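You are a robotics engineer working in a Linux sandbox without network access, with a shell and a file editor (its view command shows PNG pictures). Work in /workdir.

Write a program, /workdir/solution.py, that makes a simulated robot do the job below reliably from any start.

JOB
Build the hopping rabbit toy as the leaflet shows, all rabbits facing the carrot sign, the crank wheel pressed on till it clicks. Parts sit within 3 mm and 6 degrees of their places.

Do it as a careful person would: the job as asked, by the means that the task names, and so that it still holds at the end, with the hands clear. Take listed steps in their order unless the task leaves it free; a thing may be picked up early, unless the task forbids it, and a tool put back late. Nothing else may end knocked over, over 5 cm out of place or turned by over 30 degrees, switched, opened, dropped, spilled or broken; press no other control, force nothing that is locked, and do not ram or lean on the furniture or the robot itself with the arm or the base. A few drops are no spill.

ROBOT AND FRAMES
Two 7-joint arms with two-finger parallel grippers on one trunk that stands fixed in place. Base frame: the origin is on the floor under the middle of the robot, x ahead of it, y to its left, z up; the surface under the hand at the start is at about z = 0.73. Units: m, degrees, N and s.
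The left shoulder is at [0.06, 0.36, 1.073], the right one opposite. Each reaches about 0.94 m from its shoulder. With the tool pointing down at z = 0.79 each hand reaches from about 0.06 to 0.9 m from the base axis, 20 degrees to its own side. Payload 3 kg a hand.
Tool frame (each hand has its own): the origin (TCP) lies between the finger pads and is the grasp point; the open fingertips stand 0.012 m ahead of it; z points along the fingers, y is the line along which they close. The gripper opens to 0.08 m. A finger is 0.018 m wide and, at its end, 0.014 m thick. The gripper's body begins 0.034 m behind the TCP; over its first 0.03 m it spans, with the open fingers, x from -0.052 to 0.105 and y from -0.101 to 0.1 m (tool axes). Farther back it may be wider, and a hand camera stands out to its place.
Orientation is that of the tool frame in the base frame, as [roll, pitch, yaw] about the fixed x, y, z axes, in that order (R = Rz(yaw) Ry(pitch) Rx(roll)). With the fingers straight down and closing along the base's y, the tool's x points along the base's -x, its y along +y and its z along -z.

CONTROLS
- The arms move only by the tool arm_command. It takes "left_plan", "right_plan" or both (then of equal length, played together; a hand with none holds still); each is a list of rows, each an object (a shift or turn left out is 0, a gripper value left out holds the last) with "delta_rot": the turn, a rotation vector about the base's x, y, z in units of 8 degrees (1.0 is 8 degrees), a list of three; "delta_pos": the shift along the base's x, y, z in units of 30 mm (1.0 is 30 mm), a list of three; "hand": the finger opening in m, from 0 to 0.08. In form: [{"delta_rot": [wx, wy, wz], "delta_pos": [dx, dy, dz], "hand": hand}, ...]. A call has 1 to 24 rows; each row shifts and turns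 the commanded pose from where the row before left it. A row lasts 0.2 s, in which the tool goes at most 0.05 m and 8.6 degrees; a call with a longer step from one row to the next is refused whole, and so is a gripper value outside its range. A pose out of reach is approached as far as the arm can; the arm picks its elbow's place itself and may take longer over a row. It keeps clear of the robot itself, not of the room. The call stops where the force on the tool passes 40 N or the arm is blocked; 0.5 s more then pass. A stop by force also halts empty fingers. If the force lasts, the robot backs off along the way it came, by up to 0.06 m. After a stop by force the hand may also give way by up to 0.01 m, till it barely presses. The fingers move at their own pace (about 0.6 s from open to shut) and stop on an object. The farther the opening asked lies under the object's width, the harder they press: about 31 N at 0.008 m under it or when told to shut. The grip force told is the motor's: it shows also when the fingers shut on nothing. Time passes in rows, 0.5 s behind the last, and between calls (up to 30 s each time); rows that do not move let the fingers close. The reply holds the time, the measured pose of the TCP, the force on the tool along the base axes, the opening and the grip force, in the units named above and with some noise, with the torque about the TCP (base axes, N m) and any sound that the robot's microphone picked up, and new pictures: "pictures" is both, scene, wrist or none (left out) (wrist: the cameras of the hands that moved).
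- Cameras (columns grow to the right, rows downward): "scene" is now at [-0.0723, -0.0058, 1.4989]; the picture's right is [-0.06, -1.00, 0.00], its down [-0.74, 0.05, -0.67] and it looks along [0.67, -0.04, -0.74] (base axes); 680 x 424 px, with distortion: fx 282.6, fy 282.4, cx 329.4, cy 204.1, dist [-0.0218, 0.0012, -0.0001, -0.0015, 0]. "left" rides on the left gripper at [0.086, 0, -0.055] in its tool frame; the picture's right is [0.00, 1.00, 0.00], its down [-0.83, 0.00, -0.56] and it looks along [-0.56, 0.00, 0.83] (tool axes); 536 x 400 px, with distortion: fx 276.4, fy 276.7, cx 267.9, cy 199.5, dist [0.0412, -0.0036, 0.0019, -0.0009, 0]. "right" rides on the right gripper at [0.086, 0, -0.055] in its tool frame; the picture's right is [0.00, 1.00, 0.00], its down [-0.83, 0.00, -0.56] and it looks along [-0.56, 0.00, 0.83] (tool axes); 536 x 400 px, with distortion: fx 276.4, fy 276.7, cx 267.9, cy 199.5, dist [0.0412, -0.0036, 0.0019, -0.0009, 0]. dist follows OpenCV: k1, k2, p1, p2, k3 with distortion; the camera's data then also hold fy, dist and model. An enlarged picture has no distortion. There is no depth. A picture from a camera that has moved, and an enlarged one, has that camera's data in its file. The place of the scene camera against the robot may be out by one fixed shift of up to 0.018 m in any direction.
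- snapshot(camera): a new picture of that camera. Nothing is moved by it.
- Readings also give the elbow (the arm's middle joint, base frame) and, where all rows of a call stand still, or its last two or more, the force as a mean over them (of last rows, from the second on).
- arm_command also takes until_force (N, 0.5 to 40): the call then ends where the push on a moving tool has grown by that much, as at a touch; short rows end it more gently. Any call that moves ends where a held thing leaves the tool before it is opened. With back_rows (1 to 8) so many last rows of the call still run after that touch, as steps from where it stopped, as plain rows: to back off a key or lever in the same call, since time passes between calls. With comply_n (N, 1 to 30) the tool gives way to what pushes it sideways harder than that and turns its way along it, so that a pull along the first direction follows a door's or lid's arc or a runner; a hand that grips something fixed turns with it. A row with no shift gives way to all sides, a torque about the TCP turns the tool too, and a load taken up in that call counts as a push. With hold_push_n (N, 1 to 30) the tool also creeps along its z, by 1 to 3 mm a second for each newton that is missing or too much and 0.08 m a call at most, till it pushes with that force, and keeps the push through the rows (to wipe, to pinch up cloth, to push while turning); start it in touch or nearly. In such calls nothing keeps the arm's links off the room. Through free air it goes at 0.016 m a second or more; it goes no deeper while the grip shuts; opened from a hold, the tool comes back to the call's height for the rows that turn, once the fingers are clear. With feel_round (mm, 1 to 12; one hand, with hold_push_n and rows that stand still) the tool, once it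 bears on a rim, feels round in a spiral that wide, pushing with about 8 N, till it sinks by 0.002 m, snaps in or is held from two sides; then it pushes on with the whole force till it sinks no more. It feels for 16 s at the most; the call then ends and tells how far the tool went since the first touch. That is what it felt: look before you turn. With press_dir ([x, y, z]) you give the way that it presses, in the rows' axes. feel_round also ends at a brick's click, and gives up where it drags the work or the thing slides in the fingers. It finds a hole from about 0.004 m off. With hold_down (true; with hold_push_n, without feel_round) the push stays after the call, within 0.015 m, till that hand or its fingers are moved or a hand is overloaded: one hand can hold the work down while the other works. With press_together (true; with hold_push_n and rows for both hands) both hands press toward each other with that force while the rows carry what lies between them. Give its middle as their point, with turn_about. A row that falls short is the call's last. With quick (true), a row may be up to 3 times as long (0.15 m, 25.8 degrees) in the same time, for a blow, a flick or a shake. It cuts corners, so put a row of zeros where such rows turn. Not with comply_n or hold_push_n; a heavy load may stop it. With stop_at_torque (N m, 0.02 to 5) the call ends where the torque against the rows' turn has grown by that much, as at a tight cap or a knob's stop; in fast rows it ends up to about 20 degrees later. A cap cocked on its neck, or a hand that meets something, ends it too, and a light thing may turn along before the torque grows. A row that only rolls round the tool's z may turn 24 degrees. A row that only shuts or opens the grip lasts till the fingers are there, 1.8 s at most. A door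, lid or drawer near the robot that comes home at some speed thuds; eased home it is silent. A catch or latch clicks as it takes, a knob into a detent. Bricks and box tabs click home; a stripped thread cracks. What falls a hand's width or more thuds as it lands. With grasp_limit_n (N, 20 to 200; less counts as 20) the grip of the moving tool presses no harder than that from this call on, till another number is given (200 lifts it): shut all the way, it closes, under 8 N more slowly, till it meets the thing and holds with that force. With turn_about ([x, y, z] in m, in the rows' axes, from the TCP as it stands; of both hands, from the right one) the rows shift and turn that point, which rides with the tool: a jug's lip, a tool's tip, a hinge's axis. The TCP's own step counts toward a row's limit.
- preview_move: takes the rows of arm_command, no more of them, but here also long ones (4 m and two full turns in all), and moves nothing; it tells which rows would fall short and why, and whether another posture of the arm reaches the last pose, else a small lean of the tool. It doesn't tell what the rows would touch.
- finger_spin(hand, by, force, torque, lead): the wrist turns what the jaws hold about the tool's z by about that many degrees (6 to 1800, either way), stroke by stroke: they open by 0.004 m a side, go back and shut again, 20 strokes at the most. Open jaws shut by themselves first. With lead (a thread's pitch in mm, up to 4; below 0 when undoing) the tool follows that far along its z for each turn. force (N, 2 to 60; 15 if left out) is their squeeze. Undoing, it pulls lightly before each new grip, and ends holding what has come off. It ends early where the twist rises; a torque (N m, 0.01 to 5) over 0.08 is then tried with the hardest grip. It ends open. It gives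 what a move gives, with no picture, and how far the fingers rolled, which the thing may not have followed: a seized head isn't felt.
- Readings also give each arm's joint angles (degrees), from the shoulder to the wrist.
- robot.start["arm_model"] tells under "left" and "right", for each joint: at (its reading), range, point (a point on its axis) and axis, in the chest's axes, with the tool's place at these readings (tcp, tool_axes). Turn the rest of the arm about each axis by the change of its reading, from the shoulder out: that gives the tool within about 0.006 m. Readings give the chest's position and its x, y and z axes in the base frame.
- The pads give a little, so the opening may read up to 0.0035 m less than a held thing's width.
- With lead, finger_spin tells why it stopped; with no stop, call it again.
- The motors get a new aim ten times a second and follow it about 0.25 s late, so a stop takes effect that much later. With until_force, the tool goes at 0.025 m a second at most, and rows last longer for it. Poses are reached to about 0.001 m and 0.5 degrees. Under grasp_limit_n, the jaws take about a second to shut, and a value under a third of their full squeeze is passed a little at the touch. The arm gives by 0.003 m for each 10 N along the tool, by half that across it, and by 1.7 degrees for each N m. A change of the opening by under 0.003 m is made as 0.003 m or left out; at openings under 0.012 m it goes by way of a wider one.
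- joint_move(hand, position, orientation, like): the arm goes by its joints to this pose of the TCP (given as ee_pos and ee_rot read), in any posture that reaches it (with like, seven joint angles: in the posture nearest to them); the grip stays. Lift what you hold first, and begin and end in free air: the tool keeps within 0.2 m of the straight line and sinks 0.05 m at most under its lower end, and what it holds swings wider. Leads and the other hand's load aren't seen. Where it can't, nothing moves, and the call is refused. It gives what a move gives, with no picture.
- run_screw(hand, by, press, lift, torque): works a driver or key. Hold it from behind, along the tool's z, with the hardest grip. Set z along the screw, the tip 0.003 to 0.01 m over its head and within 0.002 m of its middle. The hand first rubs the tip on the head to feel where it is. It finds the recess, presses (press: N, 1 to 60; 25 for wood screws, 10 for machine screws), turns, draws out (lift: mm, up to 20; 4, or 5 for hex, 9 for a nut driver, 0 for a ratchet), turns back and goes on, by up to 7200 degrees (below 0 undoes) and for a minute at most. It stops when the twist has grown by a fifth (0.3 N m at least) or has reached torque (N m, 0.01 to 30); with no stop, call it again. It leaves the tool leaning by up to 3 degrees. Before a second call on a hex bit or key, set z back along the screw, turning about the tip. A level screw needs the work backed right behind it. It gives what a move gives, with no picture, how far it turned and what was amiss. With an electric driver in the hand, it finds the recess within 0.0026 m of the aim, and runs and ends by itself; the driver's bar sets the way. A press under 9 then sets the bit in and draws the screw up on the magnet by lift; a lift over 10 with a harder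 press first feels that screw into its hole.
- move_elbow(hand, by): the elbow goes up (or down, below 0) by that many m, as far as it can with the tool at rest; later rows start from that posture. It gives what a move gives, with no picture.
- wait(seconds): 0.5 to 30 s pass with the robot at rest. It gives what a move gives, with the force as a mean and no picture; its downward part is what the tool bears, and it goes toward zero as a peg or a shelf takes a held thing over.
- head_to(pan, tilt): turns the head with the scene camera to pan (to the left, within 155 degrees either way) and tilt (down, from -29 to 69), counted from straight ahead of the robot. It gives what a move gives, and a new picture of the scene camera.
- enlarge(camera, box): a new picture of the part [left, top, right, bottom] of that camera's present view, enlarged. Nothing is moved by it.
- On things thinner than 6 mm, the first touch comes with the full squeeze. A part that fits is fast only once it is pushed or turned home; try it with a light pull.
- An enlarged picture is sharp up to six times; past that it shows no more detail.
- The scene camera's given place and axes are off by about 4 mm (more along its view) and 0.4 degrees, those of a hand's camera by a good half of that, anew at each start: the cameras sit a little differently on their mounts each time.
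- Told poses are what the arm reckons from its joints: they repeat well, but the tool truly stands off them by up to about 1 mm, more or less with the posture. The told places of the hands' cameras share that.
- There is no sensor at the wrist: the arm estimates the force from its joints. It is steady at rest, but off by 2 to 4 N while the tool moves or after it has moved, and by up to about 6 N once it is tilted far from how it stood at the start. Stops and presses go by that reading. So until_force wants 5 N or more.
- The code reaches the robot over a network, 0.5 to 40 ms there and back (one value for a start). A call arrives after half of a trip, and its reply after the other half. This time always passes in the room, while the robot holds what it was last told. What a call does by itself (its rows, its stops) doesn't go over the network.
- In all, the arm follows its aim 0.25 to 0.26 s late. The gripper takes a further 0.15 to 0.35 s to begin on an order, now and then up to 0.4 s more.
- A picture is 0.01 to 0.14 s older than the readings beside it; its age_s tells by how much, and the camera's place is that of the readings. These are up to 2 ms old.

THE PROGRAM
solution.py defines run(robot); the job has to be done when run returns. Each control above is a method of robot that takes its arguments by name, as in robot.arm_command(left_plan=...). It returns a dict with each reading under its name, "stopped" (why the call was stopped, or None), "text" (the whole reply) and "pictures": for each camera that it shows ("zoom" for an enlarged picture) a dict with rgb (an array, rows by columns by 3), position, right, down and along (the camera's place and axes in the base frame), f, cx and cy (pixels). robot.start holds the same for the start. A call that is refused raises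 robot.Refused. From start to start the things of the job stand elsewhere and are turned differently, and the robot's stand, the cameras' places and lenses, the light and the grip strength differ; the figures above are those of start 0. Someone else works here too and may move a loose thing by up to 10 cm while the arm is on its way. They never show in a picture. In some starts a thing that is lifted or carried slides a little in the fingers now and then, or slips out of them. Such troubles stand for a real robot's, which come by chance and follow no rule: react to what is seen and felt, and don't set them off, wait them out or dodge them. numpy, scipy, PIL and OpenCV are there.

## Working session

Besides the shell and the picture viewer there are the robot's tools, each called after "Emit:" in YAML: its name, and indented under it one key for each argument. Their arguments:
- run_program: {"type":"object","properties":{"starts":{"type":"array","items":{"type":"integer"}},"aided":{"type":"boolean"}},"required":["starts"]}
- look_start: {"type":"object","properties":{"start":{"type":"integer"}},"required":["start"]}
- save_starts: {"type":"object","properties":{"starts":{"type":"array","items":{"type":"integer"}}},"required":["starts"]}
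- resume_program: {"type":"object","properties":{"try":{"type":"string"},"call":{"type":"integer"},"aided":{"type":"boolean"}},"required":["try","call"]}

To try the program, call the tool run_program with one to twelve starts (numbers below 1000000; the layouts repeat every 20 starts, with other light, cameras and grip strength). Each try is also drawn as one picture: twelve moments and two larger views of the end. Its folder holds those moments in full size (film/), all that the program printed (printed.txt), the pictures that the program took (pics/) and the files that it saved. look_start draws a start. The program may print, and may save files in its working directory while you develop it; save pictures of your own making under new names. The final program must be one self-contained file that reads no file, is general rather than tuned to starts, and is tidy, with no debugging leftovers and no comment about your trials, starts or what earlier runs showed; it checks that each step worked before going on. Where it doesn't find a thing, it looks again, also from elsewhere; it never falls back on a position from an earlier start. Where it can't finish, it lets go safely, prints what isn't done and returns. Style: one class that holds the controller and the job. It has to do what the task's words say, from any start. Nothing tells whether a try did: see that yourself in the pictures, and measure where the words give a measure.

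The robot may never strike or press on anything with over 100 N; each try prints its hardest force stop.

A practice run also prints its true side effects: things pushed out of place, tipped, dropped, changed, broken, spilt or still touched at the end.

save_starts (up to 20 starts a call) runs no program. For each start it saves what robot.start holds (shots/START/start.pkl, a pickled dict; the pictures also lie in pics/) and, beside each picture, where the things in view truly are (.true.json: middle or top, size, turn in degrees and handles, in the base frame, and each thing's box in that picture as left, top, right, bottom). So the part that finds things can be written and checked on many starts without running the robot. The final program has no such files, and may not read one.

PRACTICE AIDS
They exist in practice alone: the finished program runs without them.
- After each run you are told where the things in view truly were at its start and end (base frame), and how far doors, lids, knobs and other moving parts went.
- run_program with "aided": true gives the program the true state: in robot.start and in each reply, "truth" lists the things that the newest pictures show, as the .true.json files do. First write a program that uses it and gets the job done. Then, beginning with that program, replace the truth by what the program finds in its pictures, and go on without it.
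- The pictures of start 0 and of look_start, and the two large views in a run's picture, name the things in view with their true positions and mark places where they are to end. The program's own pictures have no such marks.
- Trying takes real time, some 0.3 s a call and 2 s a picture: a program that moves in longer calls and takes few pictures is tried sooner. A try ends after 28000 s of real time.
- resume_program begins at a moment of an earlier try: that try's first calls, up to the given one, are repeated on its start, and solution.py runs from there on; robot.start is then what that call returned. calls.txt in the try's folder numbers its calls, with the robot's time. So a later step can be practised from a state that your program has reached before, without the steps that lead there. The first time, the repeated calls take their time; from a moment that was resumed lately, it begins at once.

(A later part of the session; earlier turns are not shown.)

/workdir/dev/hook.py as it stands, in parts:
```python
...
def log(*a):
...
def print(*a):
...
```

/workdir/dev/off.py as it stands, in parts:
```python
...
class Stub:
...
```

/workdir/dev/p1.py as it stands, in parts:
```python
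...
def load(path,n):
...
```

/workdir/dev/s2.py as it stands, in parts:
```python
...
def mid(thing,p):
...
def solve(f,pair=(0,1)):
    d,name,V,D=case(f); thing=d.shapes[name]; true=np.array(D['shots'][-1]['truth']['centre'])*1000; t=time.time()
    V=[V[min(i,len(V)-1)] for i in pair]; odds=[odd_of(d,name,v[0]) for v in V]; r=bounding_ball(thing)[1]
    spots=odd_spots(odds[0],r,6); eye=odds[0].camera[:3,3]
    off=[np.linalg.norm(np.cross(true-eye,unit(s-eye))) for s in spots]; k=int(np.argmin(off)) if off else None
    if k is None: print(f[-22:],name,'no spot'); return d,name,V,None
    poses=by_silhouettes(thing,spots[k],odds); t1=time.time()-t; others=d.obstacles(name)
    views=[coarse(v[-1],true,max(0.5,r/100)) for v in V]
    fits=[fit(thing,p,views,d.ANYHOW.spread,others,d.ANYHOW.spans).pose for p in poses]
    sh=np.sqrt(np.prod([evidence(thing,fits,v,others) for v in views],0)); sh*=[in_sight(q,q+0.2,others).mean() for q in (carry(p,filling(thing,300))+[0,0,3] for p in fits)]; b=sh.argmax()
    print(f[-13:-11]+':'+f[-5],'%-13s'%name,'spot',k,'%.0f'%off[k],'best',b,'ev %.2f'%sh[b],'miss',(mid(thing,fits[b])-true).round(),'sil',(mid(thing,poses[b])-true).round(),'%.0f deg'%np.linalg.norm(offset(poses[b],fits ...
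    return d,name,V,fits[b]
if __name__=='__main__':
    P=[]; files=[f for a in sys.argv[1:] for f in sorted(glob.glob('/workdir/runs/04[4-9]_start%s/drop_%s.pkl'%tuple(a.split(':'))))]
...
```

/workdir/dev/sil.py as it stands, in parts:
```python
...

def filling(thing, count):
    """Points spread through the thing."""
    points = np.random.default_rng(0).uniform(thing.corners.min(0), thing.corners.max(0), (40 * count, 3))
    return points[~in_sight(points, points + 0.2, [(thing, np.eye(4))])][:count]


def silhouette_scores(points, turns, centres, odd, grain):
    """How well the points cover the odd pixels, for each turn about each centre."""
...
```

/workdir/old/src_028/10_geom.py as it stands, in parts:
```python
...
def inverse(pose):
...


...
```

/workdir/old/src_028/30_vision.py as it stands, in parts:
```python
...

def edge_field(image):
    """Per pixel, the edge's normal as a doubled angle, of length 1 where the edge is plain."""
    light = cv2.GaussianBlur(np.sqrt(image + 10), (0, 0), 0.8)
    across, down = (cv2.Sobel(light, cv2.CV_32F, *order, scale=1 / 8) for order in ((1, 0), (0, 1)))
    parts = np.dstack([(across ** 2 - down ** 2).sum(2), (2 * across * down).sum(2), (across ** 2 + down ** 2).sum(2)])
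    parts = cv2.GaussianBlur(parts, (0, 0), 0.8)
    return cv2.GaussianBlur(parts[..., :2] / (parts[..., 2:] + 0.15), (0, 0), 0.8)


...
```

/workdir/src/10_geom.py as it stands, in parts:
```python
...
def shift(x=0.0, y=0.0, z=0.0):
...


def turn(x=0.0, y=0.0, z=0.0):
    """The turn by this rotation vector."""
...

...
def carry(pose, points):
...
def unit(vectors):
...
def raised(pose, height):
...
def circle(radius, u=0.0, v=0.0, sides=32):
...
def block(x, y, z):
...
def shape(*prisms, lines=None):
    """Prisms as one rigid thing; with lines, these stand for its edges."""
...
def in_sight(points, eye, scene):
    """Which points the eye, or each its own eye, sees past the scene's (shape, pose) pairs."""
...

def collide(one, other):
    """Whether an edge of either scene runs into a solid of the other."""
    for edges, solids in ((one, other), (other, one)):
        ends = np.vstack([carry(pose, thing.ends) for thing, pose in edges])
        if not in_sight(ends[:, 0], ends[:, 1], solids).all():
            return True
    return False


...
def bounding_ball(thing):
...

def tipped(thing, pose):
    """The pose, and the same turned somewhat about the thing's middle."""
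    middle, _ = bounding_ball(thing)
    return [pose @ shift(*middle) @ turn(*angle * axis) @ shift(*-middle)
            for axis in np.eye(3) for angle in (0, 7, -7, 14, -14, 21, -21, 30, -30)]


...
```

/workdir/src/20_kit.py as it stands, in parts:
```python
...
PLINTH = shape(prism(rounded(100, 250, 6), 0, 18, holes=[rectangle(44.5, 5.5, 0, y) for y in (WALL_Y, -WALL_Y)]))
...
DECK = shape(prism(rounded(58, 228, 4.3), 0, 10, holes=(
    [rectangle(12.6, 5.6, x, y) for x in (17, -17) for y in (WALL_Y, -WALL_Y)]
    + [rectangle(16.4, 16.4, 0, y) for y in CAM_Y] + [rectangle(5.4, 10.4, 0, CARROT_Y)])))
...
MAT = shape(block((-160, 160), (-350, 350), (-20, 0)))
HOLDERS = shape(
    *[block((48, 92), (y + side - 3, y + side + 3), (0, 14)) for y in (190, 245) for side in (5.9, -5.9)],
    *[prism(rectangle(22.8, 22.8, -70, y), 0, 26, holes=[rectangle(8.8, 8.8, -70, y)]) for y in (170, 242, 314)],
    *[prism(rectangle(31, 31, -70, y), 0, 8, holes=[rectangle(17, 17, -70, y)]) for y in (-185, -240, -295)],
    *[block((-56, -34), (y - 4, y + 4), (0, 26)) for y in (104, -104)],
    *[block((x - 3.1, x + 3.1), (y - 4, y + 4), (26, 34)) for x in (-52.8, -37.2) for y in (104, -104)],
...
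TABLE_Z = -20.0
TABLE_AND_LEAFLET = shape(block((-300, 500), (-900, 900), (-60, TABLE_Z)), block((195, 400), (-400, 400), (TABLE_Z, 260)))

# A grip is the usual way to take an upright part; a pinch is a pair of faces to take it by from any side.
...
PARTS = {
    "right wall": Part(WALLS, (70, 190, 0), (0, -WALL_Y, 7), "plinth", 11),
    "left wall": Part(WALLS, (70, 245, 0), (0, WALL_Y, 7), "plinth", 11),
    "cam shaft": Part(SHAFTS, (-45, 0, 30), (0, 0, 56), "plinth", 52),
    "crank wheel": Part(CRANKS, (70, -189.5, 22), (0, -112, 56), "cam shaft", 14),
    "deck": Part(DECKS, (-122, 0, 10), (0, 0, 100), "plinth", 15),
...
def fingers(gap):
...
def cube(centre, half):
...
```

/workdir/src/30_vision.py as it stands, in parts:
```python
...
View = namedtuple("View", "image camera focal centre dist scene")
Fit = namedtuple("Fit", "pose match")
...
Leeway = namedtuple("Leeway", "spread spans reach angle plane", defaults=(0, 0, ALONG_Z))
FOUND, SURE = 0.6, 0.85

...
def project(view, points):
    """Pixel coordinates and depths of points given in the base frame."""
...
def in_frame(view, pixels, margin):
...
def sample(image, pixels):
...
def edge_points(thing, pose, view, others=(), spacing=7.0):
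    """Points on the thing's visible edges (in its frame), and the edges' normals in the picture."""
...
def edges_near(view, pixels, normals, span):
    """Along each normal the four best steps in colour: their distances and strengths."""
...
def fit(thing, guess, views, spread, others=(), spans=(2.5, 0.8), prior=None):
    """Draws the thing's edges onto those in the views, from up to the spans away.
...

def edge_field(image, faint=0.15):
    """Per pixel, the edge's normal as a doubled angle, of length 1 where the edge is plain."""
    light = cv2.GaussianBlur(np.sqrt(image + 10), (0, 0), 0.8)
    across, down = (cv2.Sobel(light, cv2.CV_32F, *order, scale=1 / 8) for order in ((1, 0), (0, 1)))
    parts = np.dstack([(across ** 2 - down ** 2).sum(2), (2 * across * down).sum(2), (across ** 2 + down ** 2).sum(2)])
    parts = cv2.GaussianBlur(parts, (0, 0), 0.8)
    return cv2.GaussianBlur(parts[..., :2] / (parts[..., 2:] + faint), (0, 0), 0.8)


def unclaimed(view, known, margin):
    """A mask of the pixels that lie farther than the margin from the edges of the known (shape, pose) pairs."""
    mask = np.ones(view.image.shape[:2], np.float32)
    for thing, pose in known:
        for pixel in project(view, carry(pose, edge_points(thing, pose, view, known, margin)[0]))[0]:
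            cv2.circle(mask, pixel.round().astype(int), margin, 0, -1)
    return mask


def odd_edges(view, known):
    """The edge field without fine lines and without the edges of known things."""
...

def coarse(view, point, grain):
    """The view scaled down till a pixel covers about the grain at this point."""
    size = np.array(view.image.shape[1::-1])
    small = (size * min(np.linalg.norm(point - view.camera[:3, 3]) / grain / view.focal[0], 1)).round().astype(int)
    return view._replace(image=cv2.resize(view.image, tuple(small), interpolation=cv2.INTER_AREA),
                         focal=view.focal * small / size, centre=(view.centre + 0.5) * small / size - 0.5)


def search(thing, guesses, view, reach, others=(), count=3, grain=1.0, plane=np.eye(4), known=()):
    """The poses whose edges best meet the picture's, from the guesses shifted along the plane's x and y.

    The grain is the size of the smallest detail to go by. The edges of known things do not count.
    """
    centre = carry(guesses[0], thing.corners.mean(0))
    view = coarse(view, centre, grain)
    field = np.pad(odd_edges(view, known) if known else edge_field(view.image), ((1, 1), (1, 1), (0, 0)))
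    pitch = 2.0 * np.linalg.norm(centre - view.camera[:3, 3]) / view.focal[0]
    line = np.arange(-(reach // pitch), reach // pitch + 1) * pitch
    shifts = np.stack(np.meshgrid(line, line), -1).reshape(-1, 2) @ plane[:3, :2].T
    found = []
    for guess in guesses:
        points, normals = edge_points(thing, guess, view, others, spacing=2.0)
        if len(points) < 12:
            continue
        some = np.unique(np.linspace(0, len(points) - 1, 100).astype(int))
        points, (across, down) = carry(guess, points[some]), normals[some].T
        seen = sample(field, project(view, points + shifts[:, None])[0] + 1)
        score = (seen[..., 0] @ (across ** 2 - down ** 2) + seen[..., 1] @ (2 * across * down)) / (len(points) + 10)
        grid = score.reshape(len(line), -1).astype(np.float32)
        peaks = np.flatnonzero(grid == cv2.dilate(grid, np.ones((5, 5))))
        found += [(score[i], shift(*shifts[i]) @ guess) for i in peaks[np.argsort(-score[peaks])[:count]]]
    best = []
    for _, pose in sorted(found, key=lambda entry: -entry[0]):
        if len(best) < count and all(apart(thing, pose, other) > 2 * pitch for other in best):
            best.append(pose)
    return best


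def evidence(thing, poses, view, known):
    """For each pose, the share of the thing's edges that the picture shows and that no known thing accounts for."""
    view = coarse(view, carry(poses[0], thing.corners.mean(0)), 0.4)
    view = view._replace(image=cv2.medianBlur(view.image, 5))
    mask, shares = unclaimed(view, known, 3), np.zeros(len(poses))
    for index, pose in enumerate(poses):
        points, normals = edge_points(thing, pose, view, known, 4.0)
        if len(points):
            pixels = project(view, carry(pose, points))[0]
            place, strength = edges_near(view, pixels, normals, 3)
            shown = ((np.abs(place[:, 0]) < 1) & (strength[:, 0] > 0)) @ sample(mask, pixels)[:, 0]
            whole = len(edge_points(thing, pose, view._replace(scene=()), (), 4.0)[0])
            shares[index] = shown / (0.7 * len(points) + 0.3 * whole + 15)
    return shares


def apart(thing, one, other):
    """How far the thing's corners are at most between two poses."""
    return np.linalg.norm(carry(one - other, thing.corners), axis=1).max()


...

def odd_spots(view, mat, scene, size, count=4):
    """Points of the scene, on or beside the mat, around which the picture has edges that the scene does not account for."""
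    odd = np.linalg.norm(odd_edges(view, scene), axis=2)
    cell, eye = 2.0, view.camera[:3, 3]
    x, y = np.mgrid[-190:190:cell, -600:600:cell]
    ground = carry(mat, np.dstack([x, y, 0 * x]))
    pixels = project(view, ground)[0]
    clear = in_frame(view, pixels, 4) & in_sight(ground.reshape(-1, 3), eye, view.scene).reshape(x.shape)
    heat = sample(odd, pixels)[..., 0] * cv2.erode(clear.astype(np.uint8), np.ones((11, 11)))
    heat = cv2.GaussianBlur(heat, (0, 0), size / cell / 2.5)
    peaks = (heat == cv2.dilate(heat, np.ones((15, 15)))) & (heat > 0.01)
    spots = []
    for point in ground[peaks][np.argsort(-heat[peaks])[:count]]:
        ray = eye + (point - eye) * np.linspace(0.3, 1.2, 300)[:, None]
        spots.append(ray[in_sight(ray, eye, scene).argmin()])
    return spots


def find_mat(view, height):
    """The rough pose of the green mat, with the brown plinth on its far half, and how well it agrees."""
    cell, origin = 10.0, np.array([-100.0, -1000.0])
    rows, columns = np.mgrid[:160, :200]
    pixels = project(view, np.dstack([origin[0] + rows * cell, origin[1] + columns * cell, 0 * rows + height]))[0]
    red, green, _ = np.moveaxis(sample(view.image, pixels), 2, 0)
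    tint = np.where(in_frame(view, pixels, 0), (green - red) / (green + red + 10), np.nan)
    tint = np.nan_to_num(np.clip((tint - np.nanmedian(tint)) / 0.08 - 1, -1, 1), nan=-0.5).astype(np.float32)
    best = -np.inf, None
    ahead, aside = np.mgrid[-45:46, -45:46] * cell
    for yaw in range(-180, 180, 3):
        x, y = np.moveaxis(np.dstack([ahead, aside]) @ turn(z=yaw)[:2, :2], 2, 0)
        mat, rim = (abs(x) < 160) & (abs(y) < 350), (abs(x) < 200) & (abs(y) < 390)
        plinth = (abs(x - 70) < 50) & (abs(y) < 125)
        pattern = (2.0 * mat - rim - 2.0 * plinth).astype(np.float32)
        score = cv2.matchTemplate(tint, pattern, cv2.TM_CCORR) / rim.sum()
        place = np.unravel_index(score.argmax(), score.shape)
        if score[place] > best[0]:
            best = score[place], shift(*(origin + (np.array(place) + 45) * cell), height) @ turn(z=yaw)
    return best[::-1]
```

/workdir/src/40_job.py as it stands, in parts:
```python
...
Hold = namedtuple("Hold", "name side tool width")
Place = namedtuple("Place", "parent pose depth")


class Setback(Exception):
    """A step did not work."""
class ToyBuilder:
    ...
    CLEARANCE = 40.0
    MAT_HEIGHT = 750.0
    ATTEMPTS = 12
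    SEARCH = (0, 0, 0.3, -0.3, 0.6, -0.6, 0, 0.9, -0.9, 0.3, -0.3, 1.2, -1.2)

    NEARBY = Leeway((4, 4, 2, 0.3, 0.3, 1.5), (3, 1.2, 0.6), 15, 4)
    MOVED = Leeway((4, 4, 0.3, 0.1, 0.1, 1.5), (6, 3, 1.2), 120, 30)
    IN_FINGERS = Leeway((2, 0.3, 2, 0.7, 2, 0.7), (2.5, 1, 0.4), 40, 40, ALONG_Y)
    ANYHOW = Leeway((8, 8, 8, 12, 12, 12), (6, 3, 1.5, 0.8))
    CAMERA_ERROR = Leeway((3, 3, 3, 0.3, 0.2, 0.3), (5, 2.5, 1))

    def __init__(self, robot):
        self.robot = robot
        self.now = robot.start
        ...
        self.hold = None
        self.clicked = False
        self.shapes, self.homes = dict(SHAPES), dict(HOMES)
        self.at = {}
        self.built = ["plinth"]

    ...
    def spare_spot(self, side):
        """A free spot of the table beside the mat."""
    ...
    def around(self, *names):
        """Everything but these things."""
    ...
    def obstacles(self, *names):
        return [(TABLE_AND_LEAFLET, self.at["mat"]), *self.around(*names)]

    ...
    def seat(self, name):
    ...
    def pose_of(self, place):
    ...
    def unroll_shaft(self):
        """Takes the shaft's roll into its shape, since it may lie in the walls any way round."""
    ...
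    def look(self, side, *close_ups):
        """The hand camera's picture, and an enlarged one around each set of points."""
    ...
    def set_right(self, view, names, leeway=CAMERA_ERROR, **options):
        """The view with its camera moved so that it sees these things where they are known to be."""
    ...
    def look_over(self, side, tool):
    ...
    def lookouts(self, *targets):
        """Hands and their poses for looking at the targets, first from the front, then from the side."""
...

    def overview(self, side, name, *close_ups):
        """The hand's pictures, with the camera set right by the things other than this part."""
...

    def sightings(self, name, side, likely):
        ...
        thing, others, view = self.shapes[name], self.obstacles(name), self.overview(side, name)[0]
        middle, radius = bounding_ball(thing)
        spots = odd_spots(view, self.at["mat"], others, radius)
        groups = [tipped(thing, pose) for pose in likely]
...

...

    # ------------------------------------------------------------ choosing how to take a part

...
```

```bash
cd /workdir && python - <<'E'
def sub(f,a,b,n=1):
    s=open(f).read(); assert s.count(a)==n,(a,s.count(a)); open(f,'w').write(s.replace(a,b))
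def cut(f,a,b,new=''):
    s=open(f).read(); i=s.index(a); j=s.index(b,i) if b else len(s); open(f,'w').write(s[:i]+new+s[j:])
G,K,V,J='src/10_geom.py','src/20_kit.py','src/30_vision.py','src/40_job.py'
cut(G,'def tipped(',None,'''def filling(thing, count):
    """Points spread through the thing."""
    points = np.random.default_rng(0).uniform(thing.corners.min(0), thing.corners.max(0), (40 * count, 3))
    return points[inside(points, [(thing, np.eye(4))])][:count]


''')
sub(G,'''def collide(one, other):''','''def inside(points, scene):
    return ~in_sight(points, points + 0.2, scene)


def collide(one, other):''')
sub(K,'''TABLE_AND_LEAFLET = shape(block((-300, 500), (-900, 900), (-60, TABLE_Z)), block((195, 400), (-400, 400), (TABLE_Z, 260)))
''','''TABLE = shape(block((-300, 500), (-900, 900), (-60, TABLE_Z)))
LEAFLET = shape(block((195, 400), (-400, 400), (TABLE_Z, 260)))
''')
sub(J,'''        return [(TABLE_AND_LEAFLET, self.at["mat"]), *self.around(*names)]''','''        return [(TABLE, self.at["mat"]), (LEAFLET, self.at["mat"]), *self.around(*names)]''')
cut(V,'def unclaimed(','def coarse(')
sub(V,"plane=np.eye(4), known=()):","plane=np.eye(4)):")
sub(V,"detail to go by. The edges of known things do not count.","detail to go by.")
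sub(V,"odd_edges(view, known) if known else edge_field(view.image)","edge_field(view.image)")
sub(V,"def edge_field(image, faint=0.15):","def edge_field(image):")
sub(V,"+ faint)","+ 0.15)")
cut(V,'def evidence(','def apart(')
cut(V,'def odd_spots(','def find_mat(')
s=open(V).read()
s+='''

# ---------------------------------------------------------------- things that lie anywhere

CELL = 1.5


def covered(view, scene, margin=2):
    """The pixels within the margin of the scene's solids."""
    mask = np.zeros(view.image.shape[:2], np.uint8)
    for thing, pose in scene:
        for body in thing.prisms:
            corners = np.array([(*corner, z) for corner in body.rings[0] for z in (body.low, body.high)])
            pixels, depth = project(view, carry(pose @ body.frame, corners))
            if depth.min() > 0:
                cv2.fillConvexPoly(mask, cv2.convexHull(pixels.round().astype(np.int32)), 1)
    return cv2.dilate(mask, np.ones((2 * margin + 1, 2 * margin + 1))) > 0


def overhead(view, mat):
    """The mat and the table beside it, redrawn as if the camera looked straight down; NaN where they are not in sight."""
    eye = carry(inverse(mat), view.camera[:3, 3])
    x, y = np.meshgrid(np.arange(-195, 400, CELL), np.arange(650, -650, -CELL))
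    image = np.where(covered(view, view.scene, 12)[..., None], np.nan, view.image)
    image[[0, -1]] = image[:, [0, -1]] = np.nan
    image = sample(image, project(view, carry(mat, np.dstack([x, y, 0 * x])))[0])
    centre = (eye[:2] - [x[0, 0], y[0, 0]]) * [1, -1] / CELL
    return View(image, mat @ shift(*eye) @ turn(x=180), np.full(2, eye[2] / CELL), centre, np.zeros(5), ())


def oddness(view, mat, parts):
    """An overhead view that is 1 where the colour is not that of what should lie there, below 0 where it is, else 0."""
    view = overhead(view, mat)
    light = np.log(view.image + 10)
    parts = sorted(parts, key=lambda part: -carry(part[1], part[0].corners)[:, 2].max())
    layers = [(covered(view, [part]), -0.4 * (part[0] is PLINTH or part[0] is DECK)) for part in parts]
    layers += [(covered(view, [(HOLDERS, mat)], 1), -0.4), (covered(view, [(MAT, mat @ np.diag([0.98, 0.99, 0, 1]))], 0), -1),
               (~covered(view, [(MAT, mat), (LEAFLET, mat @ np.diag([1, 2, 0, 1]))]), -1)]
    free = np.isfinite(light[..., 0])
    distance, least = np.ones(free.shape), np.zeros(free.shape)
    for area, floor in layers:
        if floor and (area & free).any():
            least[area & free] = floor
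            change = light - np.median(light[area & free], 0)
            tint = np.linalg.norm(change[..., ::2] - change[..., 1:2], axis=2)
            distance[area] = np.fmin(distance, np.maximum(tint, 0.3 * (least == -1) * change.mean(2)))[area]
        free &= ~area
    odd = np.clip((distance - 0.22) / 0.05, least, least < 0)
    return view._replace(image=cv2.medianBlur(odd.astype(np.float32), 5))


def heat(odd, size):
    return cv2.GaussianBlur(np.maximum(odd.image, 0), (0, 0), size / 4)


def odd_spots(odd, scene, size, count=3):
    """The points of the scene that lie behind the largest odd patches."""
    eye, warmth = odd.camera[:3, 3], heat(odd, size)
    peaks = np.argwhere((warmth == cv2.dilate(warmth, np.ones((int(size), int(size))))) & (warmth > 0.04))
    for row, column in peaks[np.argsort(-warmth[tuple(peaks.T)])[:count]]:
        ground = carry(odd.camera, CELL * np.r_[[column, row] - odd.centre, odd.focal[0]])
        ray = eye + (ground - eye) * np.linspace(0.3, 1.2, 300)[:, None]
        yield ray[in_sight(ray, eye, scene).argmin()]


def silhouette_scores(points, spins, centres, odd, grain):
    """How well the points cover the odd pixels, for each spin about each centre."""
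    middle = centres.mean(0)
    pixels = project(odd, points @ spins.inv().as_matrix() + middle)[0] - project(odd, middle)[0]
    cells = (pixels / grain).round().astype(int)
    low, size = cells.min((0, 1)), np.ptp(cells, axis=(0, 1)) + 1
    masks = np.zeros((len(spins), *size), np.float32)
    masks[np.arange(len(spins))[:, None], cells[..., 0] - low[0], cells[..., 1] - low[1]] = 1
    grid = (np.indices(size).reshape(2, -1).T + low) * grain
    patches = sample(cv2.GaussianBlur(odd.image, (0, 0), grain / 3), project(odd, centres)[0][:, None] + grid)[..., 0]
    return masks.reshape(len(spins), -1) @ patches.T


def by_silhouettes(thing, twins, spot, odds, random, count=30):
    """The poses, in front of the spot as the first view sees it, in which the thing best covers the odd pixels."""
    points, radius = filling(thing, 800), bounding_ball(thing)[1]
    middle, back = points.mean(0), odds[0].camera[:3, 3] - spot
    centres = spot + np.outer(random.uniform(-10, 120, 4000), back / back[2]) + random.uniform(-1, 1, (4000, 3)) * (radius / 3 + 5)
    warmth = sum(np.sqrt(sample(heat(odd, radius), project(odd, centres)[0])[:, 0]) for odd in odds)

    def ranked(spins, centres, cells):
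        scores = sum(silhouette_scores(points - middle, spins, centres, odd, radius / cells) for odd in odds)
        return ((scores[i].max(), spins[i], centres[scores[i].argmax()]) for i in np.argsort(-scores.max(1)))

    found, alike = [], Rotation.from_rotvec([(0, 0, twin) for twin in twins], degrees=True)
    for score, spin, centre in ranked(Rotation.random(4000, random), centres[np.argsort(-warmth)[:600]], 15):
        if all((other.inv() * spin * alike).magnitude().min() > 0.35 for _, other, _ in found):
            found.append((score, spin, centre))
        if len(found) == count:
            break
    for angle, way in ((7, 0.08), (4, 0.05), (2, 0.03)):
        found = [next(ranked(Rotation.from_rotvec(random.normal(0, angle, (60, 3)), degrees=True) * spin,
                             centre + random.normal(0, way * radius, (60, 3)), 25)) for _, spin, centre in found]
    found.sort(key=lambda entry: -entry[0])
    return [shift(*centre) @ turn(*spin.as_rotvec(degrees=True)) @ shift(*-middle) for _, spin, centre in found]


def evidence(thing, poses, view, known):
    """For each pose, the share of the thing's edges that the picture shows and that no known thing accounts for."""
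    view = coarse(view, carry(poses[0], thing.corners.mean(0)), 0.4)
    view = view._replace(image=cv2.medianBlur(view.image, 5))
    unclaimed, shares = np.ones(view.image.shape[:2], np.float32), np.zeros(len(poses))
    for other, pose in known:
        for pixel in project(view, carry(pose, edge_points(other, pose, view, known, 3)[0]))[0]:
            cv2.circle(unclaimed, pixel.round().astype(int), 3, 0, -1)
    for index, pose in enumerate(poses):
        points, normals = edge_points(thing, pose, view, known, 4.0)
        if len(points):
            pixels = project(view, carry(pose, points))[0]
            place, strength = edges_near(view, pixels, normals, 3)
            shown = ((np.abs(place[:, 0]) < 1) & (strength[:, 0] > 0)) @ sample(unclaimed, pixels)[:, 0]
            whole = len(edge_points(thing, pose, view._replace(scene=()), (), 4.0)[0])
            shares[index] = shown / (0.7 * len(points) + 0.3 * whole + 15)
    return shares


def likeliest(thing, guesses, views, known):
    """Fits the thing from each rough guess; gives the pose that the views bear out best and that is not within known things."""
    middle, radius = bounding_ball(thing)
    views, points = [coarse(view, carry(guesses[0], middle), max(0.5, radius / 100)) for view in views], filling(thing, 300)
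    poses = [fit(thing, guess, views, (8, 8, 8, 12, 12, 12), known, (6, 3, 1.5, 0.8)).pose for guess in guesses]
    shares = np.prod([evidence(thing, poses, view, known) for view in views], 0) ** (1 / len(views))
    shares *= [1 - inside(carry(raised(pose, 3), points), known).mean() for pose in poses]
    return Fit(poses[shares.argmax()], shares.max())

'''
open(V,'w').write(s)
sub(V,"FOUND, SURE = 0.6, 0.85","PLAUSIBLE, FOUND, SURE = 0.35, 0.6, 0.85")
sub(J,"    ANYHOW = Leeway((8, 8, 8, 12, 12, 12), (6, 3, 1.5, 0.8))\n","")
sub(J,"        self.clicked = False\n        self.shapes","        self.clicked = False\n        self.random = np.random.default_rng(0)\n        self.shapes")
cut(J,'    def overview(','    # ------------------------------------------------------------ choosing','''    def overview(self, side, name):
        """The hand's picture, with the camera set right by the things other than this part, and what is odd in it."""
        view = self.set_right(self.look(side)[0], [other for other in self.at if other != name], least=0)
        return view, oddness(view, self.at["mat"], self.around(name, "mat"))

    def close_up(self, side, view, name, *centres):
        half = 0.8 * bounding_ball(self.shapes[name])[1] + 20
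        return self.look(side, np.vstack([cube(centre, half) for centre in centres]))[-1]._replace(camera=view.camera)

    def sightings(self, name, side, likely):
        """Where the hand's camera may be seeing the part: near one of the likely poses, or anywhere."""
        thing, others, (view, odd) = self.shapes[name], self.obstacles(name), self.overview(side, name)
        middle, radius = bounding_ball(thing)
        found = []
        for pose in likely:
            if in_frame(view, project(view, carry(pose, middle))[0], 0):
                close_up = self.close_up(side, view, name, carry(pose, middle))
                pose, match = likeliest(thing, [pose], [close_up], others)
                if match > PLAUSIBLE:
                    found.append(Sighting(carry(pose, middle), [pose], close_up, odd))
        return found + [Sighting(spot, [], self.close_up(side, view, name, spot), odd) for spot in odd_spots(odd, others, radius)]

    def confirm(self, name, sighting):
        """Looks at a sighting from elsewhere and fits the part to both views."""
        thing, others, spot = self.shapes[name], self.obstacles(name), sighting.spot
        middle, radius = bounding_ball(thing)
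        sight, nearby = unit(spot - sighting.odd.camera[:3, 3]), cube(spot + [0, 0, 15], 10)

        def worth(lookout):
            eye = (lookout[1] @ self.mount[lookout[0]])[:3, 3]
            return (in_sight(nearby, eye, others).mean() + 0.1) * min(np.linalg.norm(np.cross(eye - spot, sight)), 180)

        side, tool = max(self.lookouts(spot), key=worth, default=(None, None))
        if side is None:
            return Fit(None, 0.0)
        self.look_over(side, tool)
        view, odd = self.overview(side, name)
        guesses = sighting.guesses + by_silhouettes(thing, PARTS[name].kind.twins, spot, [sighting.odd, odd], self.random)
        close_up = self.close_up(side, view, name, *[carry(guess, middle) for guess in guesses[:3]])
        return likeliest(thing, guesses, [sighting.close_up, close_up], others)

    def locate(self, name):
        """Seeks a part that may have fallen or been moved."""
        likely = [self.at[name], self.pose_of(self.seat(name)), self.at["mat"] @ shift(*self.homes[name])]
        targets = [(likely[0] + likely[2])[:3, 3] / 2, *[self.spare_spot(side)[:3, 3] for side in self.OTHER]]
        for side, tool in self.lookouts(*[np.r_[target[:2], self.MAT_HEIGHT] for target in targets]):
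            self.look_over(side, tool)
            for sighting in self.sightings(name, side, likely):
                found = self.confirm(name, sighting)
                if found.match > PLAUSIBLE:
                    self.at[name] = found.pose
                    if name == "cam shaft":
                        self.unroll_shaft()
                    return
        raise Setback(f"the {name} was not found")

''')
sub(J,'''Place = namedtuple("Place", "parent pose depth")
''','''Place = namedtuple("Place", "parent pose depth")
Sighting = namedtuple("Sighting", "spot guesses close_up odd")
''')
sub(J,"        middle, radius = bounding_ball(thing)\n        sight, nearby","        middle, _ = bounding_ball(thing)\n        sight, nearby")
E
cat > dev/s1.py <<'E'
exec(open('/workdir/dev/off.py').read()); import cv2,os
FOUNDS=pickle.load(open('/workdir/dev/founds.pkl','rb')) if os.path.exists('/workdir/dev/founds.pkl') else {}
def case(f):
    D=pickle.load(open(f,'rb')); d=ToyBuilder(Stub(0)); d.at={k:v for k,v in D['at'].items() if v[2,3]>0}; d.mount=D['mount']; d.homes=D['homes']; name=D['name']
    k=int(f[-5]); found=FOUNDS.get(f.split('/')[-2],{})
    for n,(j,p) in found.items():
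        if j<k and p is not None: d.at[n]=p
    d.at[name]=D['last']; V=[]
    for s in D['shots']:
        vs=[View(im.astype('f4'),c,fo,ce,di,[(fingers(s['gap']),s['tool'])]) for im,c,fo,ce,di in s['views']]
        cam=d.set_right(vs[0],[o for o in d.at if o!=name],least=0).camera; V.append([v._replace(camera=cam) for v in vs])
    return d,name,V,D
def odd_of(d,name,v): return oddness(v,d.at['mat'],d.around(name,'mat'))
if __name__=='__main__':
    P=[]
    for a in sys.argv[1:]:
        s,k=a.split(':'); d,name,V,D=case(glob.glob('/workdir/runs/04*_start%s/drop_%s.pkl'%(s,k))[0])
        for v in V[:1]:
            o=odd_of(d,name,v[0]); P+=[np.nan_to_num(overhead(v[0],d.at['mat']).image)[...,::-1].astype('u1'),np.dstack([(o.image*127+128).astype('u1')]*3)]
    cv2.imwrite('/workdir/pics/t.png',np.hstack(P))
E
python - <<'E'
f='/workdir/dev/s2.py'; s=open(f).read(); i=s.index("    spots=odd_spots"); j=s.index("if __name__=='__main__':")
s=s[:i]+'''    others=d.obstacles(name); spots=list(odd_spots(odds[0],others,r,6)); eye=odds[0].camera[:3,3]
    off=[np.linalg.norm(np.cross(true-eye,unit(s-eye))) for s in spots]; k=int(np.argmin(off)) if off else None
    if k is None: print(f[-22:],name,'no spot'); return d,name,V,None
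    poses=by_silhouettes(thing,PARTS[name].kind.twins,spots[k],odds,d.random); t1=time.time()-t
    p,ev=likeliest(thing,poses,[v[-1] for v in V],others)
    print(f[-13:-11]+':'+f[-5],name.split()[-1],'spot %d/%d'%(k,len(spots)),'ev %.2f'%ev,'miss %.0f'%np.abs(mid(thing,p)-true).max(),'%.0f+%.0fs'%(t1,time.time()-t-t1),end=' | ',flush=True)
    return d,name,V,p
'''+s[j:]
open(f,'w').write(s)
E
python dev/s2.py '6*:*'
```

```text
60:1 guide spot 0/2 ev 0.44 miss 1 3+2s | 60:2 sign spot 0/1 ev 0.65 miss 1 4+2s | 60:3 wall spot 0/1 ev 0.57 miss 0 3+3s | 60:5 rabbit spot 0/2 ev 0.53 miss 0 4+3s | 60:6 wheel spot 0/3 ev 0.70 miss 1 5+5s | 60:7 deck spot 0/1 ev 0.67 miss 1 4+3s | 60:8 shaft spot 0/1 ev 0.50 miss 0 4+5s | 61:0 rabbit spot 0/1 ev 0.54 miss 1 5+3s | 61:1 guide spot 0/2 ev 0.51 miss 1 4+2s | 61:2 sign spot 0/3 ev 0.57 miss 2 4+4s | 61:3 wall spot 0/1 ev 0.48 miss 1 4+3s | 61:4 guide spot 0/2 ev 0.44 miss 1 4+2s | 61:5 rabbit spot 0/1 ev 0.68 miss 1 4+4s | 61:6 wheel spot 0/2 ev 0.73 miss 1 4+5s | 61:7 deck spot 0/1 ev 0.52 miss 0 4+3s | 61:8 shaft spot 0/1 ev 0.54 miss 1 5+5s | 62:1 guide spot 0/4 ev 0.66 miss 2 4+3s | 62:2 sign spot 0/1 ev 0.68 miss 1 4+2s | 62:3 wall spot 0/1 ev 0.63 miss 1 4+5s | 62:4 guide spot 0/2 ev 0.67 miss 2 4+2s | 62:6 wheel spot 0/4 ev 0.61 miss 2 3+4s | 62:7 deck spot 0/1 ev 0.69 miss 2 4+4s | 62:8 shaft spot 0/1 ev 0.58 miss 1 4+4s | 63:0 rabbit spot 0/1 ev 0.68 miss 2 4+2s | 63:1 guide spot 0/6 ev 0.68 miss 1 3+3s | 63:2 sign spot 0/2 ev 0.75 miss 1 4+2s | 63:3 wall spot 0/1 ev 0.52 miss 2 5+4s | 63:4 guide spot 0/5 ev 0.63 miss 1 5+3s | 63:6 wheel spot 0/2 ev 0.66 miss 1 3+4s | 63:7 deck spot 0/1 ev 0.68 miss 1 3+4s | 63:8 shaft spot 0/1 ev 0.51 miss 1 5+5s | 64:1 guide spot 0/5 ev 0.62 miss 1 3+2s | 64:2 sign spot 0/1 ev 0.60 miss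 2 4+3s | 64:3 wall spot 0/1 ev 0.54 miss 2 3+4s | 64:4 guide spot 0/4 ev 0.64 miss 2 4+3s | 64:5 rabbit spot 0/1 ev 0.62 miss 1 4+2s | 64:6 wheel spot 0/3 ev 0.67 miss 2 4+4s | 64:7 deck spot 0/1 ev 0.56 miss 1 3+4s | 64:8 shaft spot 0/1 ev 0.48 miss 2 4+4s | 65:0 rabbit spot 0/1 ev 0.66 miss 2 4+3s | 65:1 guide spot 0/3 ev 0.48 miss 3 3+2s | 65:2 sign spot 0/1 ev 0.64 miss 3 3+3s | 65:3 wall spot 0/1 ev 0.58 miss 1 4+4s | 65:4 guide spot 0/5 ev 0.59 miss 3 3+2s | 65:5 rabbit spot 0/1 ev 0.69 miss 1 4+3s | 65:6 wheel spot 0/3 ev 0.48 miss 2 3+4s | 65:7 deck spot 0/2 ev 0.61 miss 2 4+4s | 65:8 shaft spot 0/2 ev 0.58 miss 2 4+4s | 
```

```bash
cd /workdir && ls && wc -l src/* && cat mk.sh
```

```text
dev
mk.sh
old
pics
runs
shots
solution.py
src
start0
tab.py
  249 src/10_geom.py
  136 src/20_kit.py
  380 src/30_vision.py
  901 src/40_job.py
 1666 total
#!/bin/bash
# mk.sh final | mk.sh 'python settings' [extra file]
cd /workdir
if [ "$1" = final ]; then cat src/*.py > solution.py; else cat src/*.py dev/hook.py $2 > solution.py; echo "$1" >> solution.py; fi
python -c "import ast;ast.parse(open('solution.py').read())"
```

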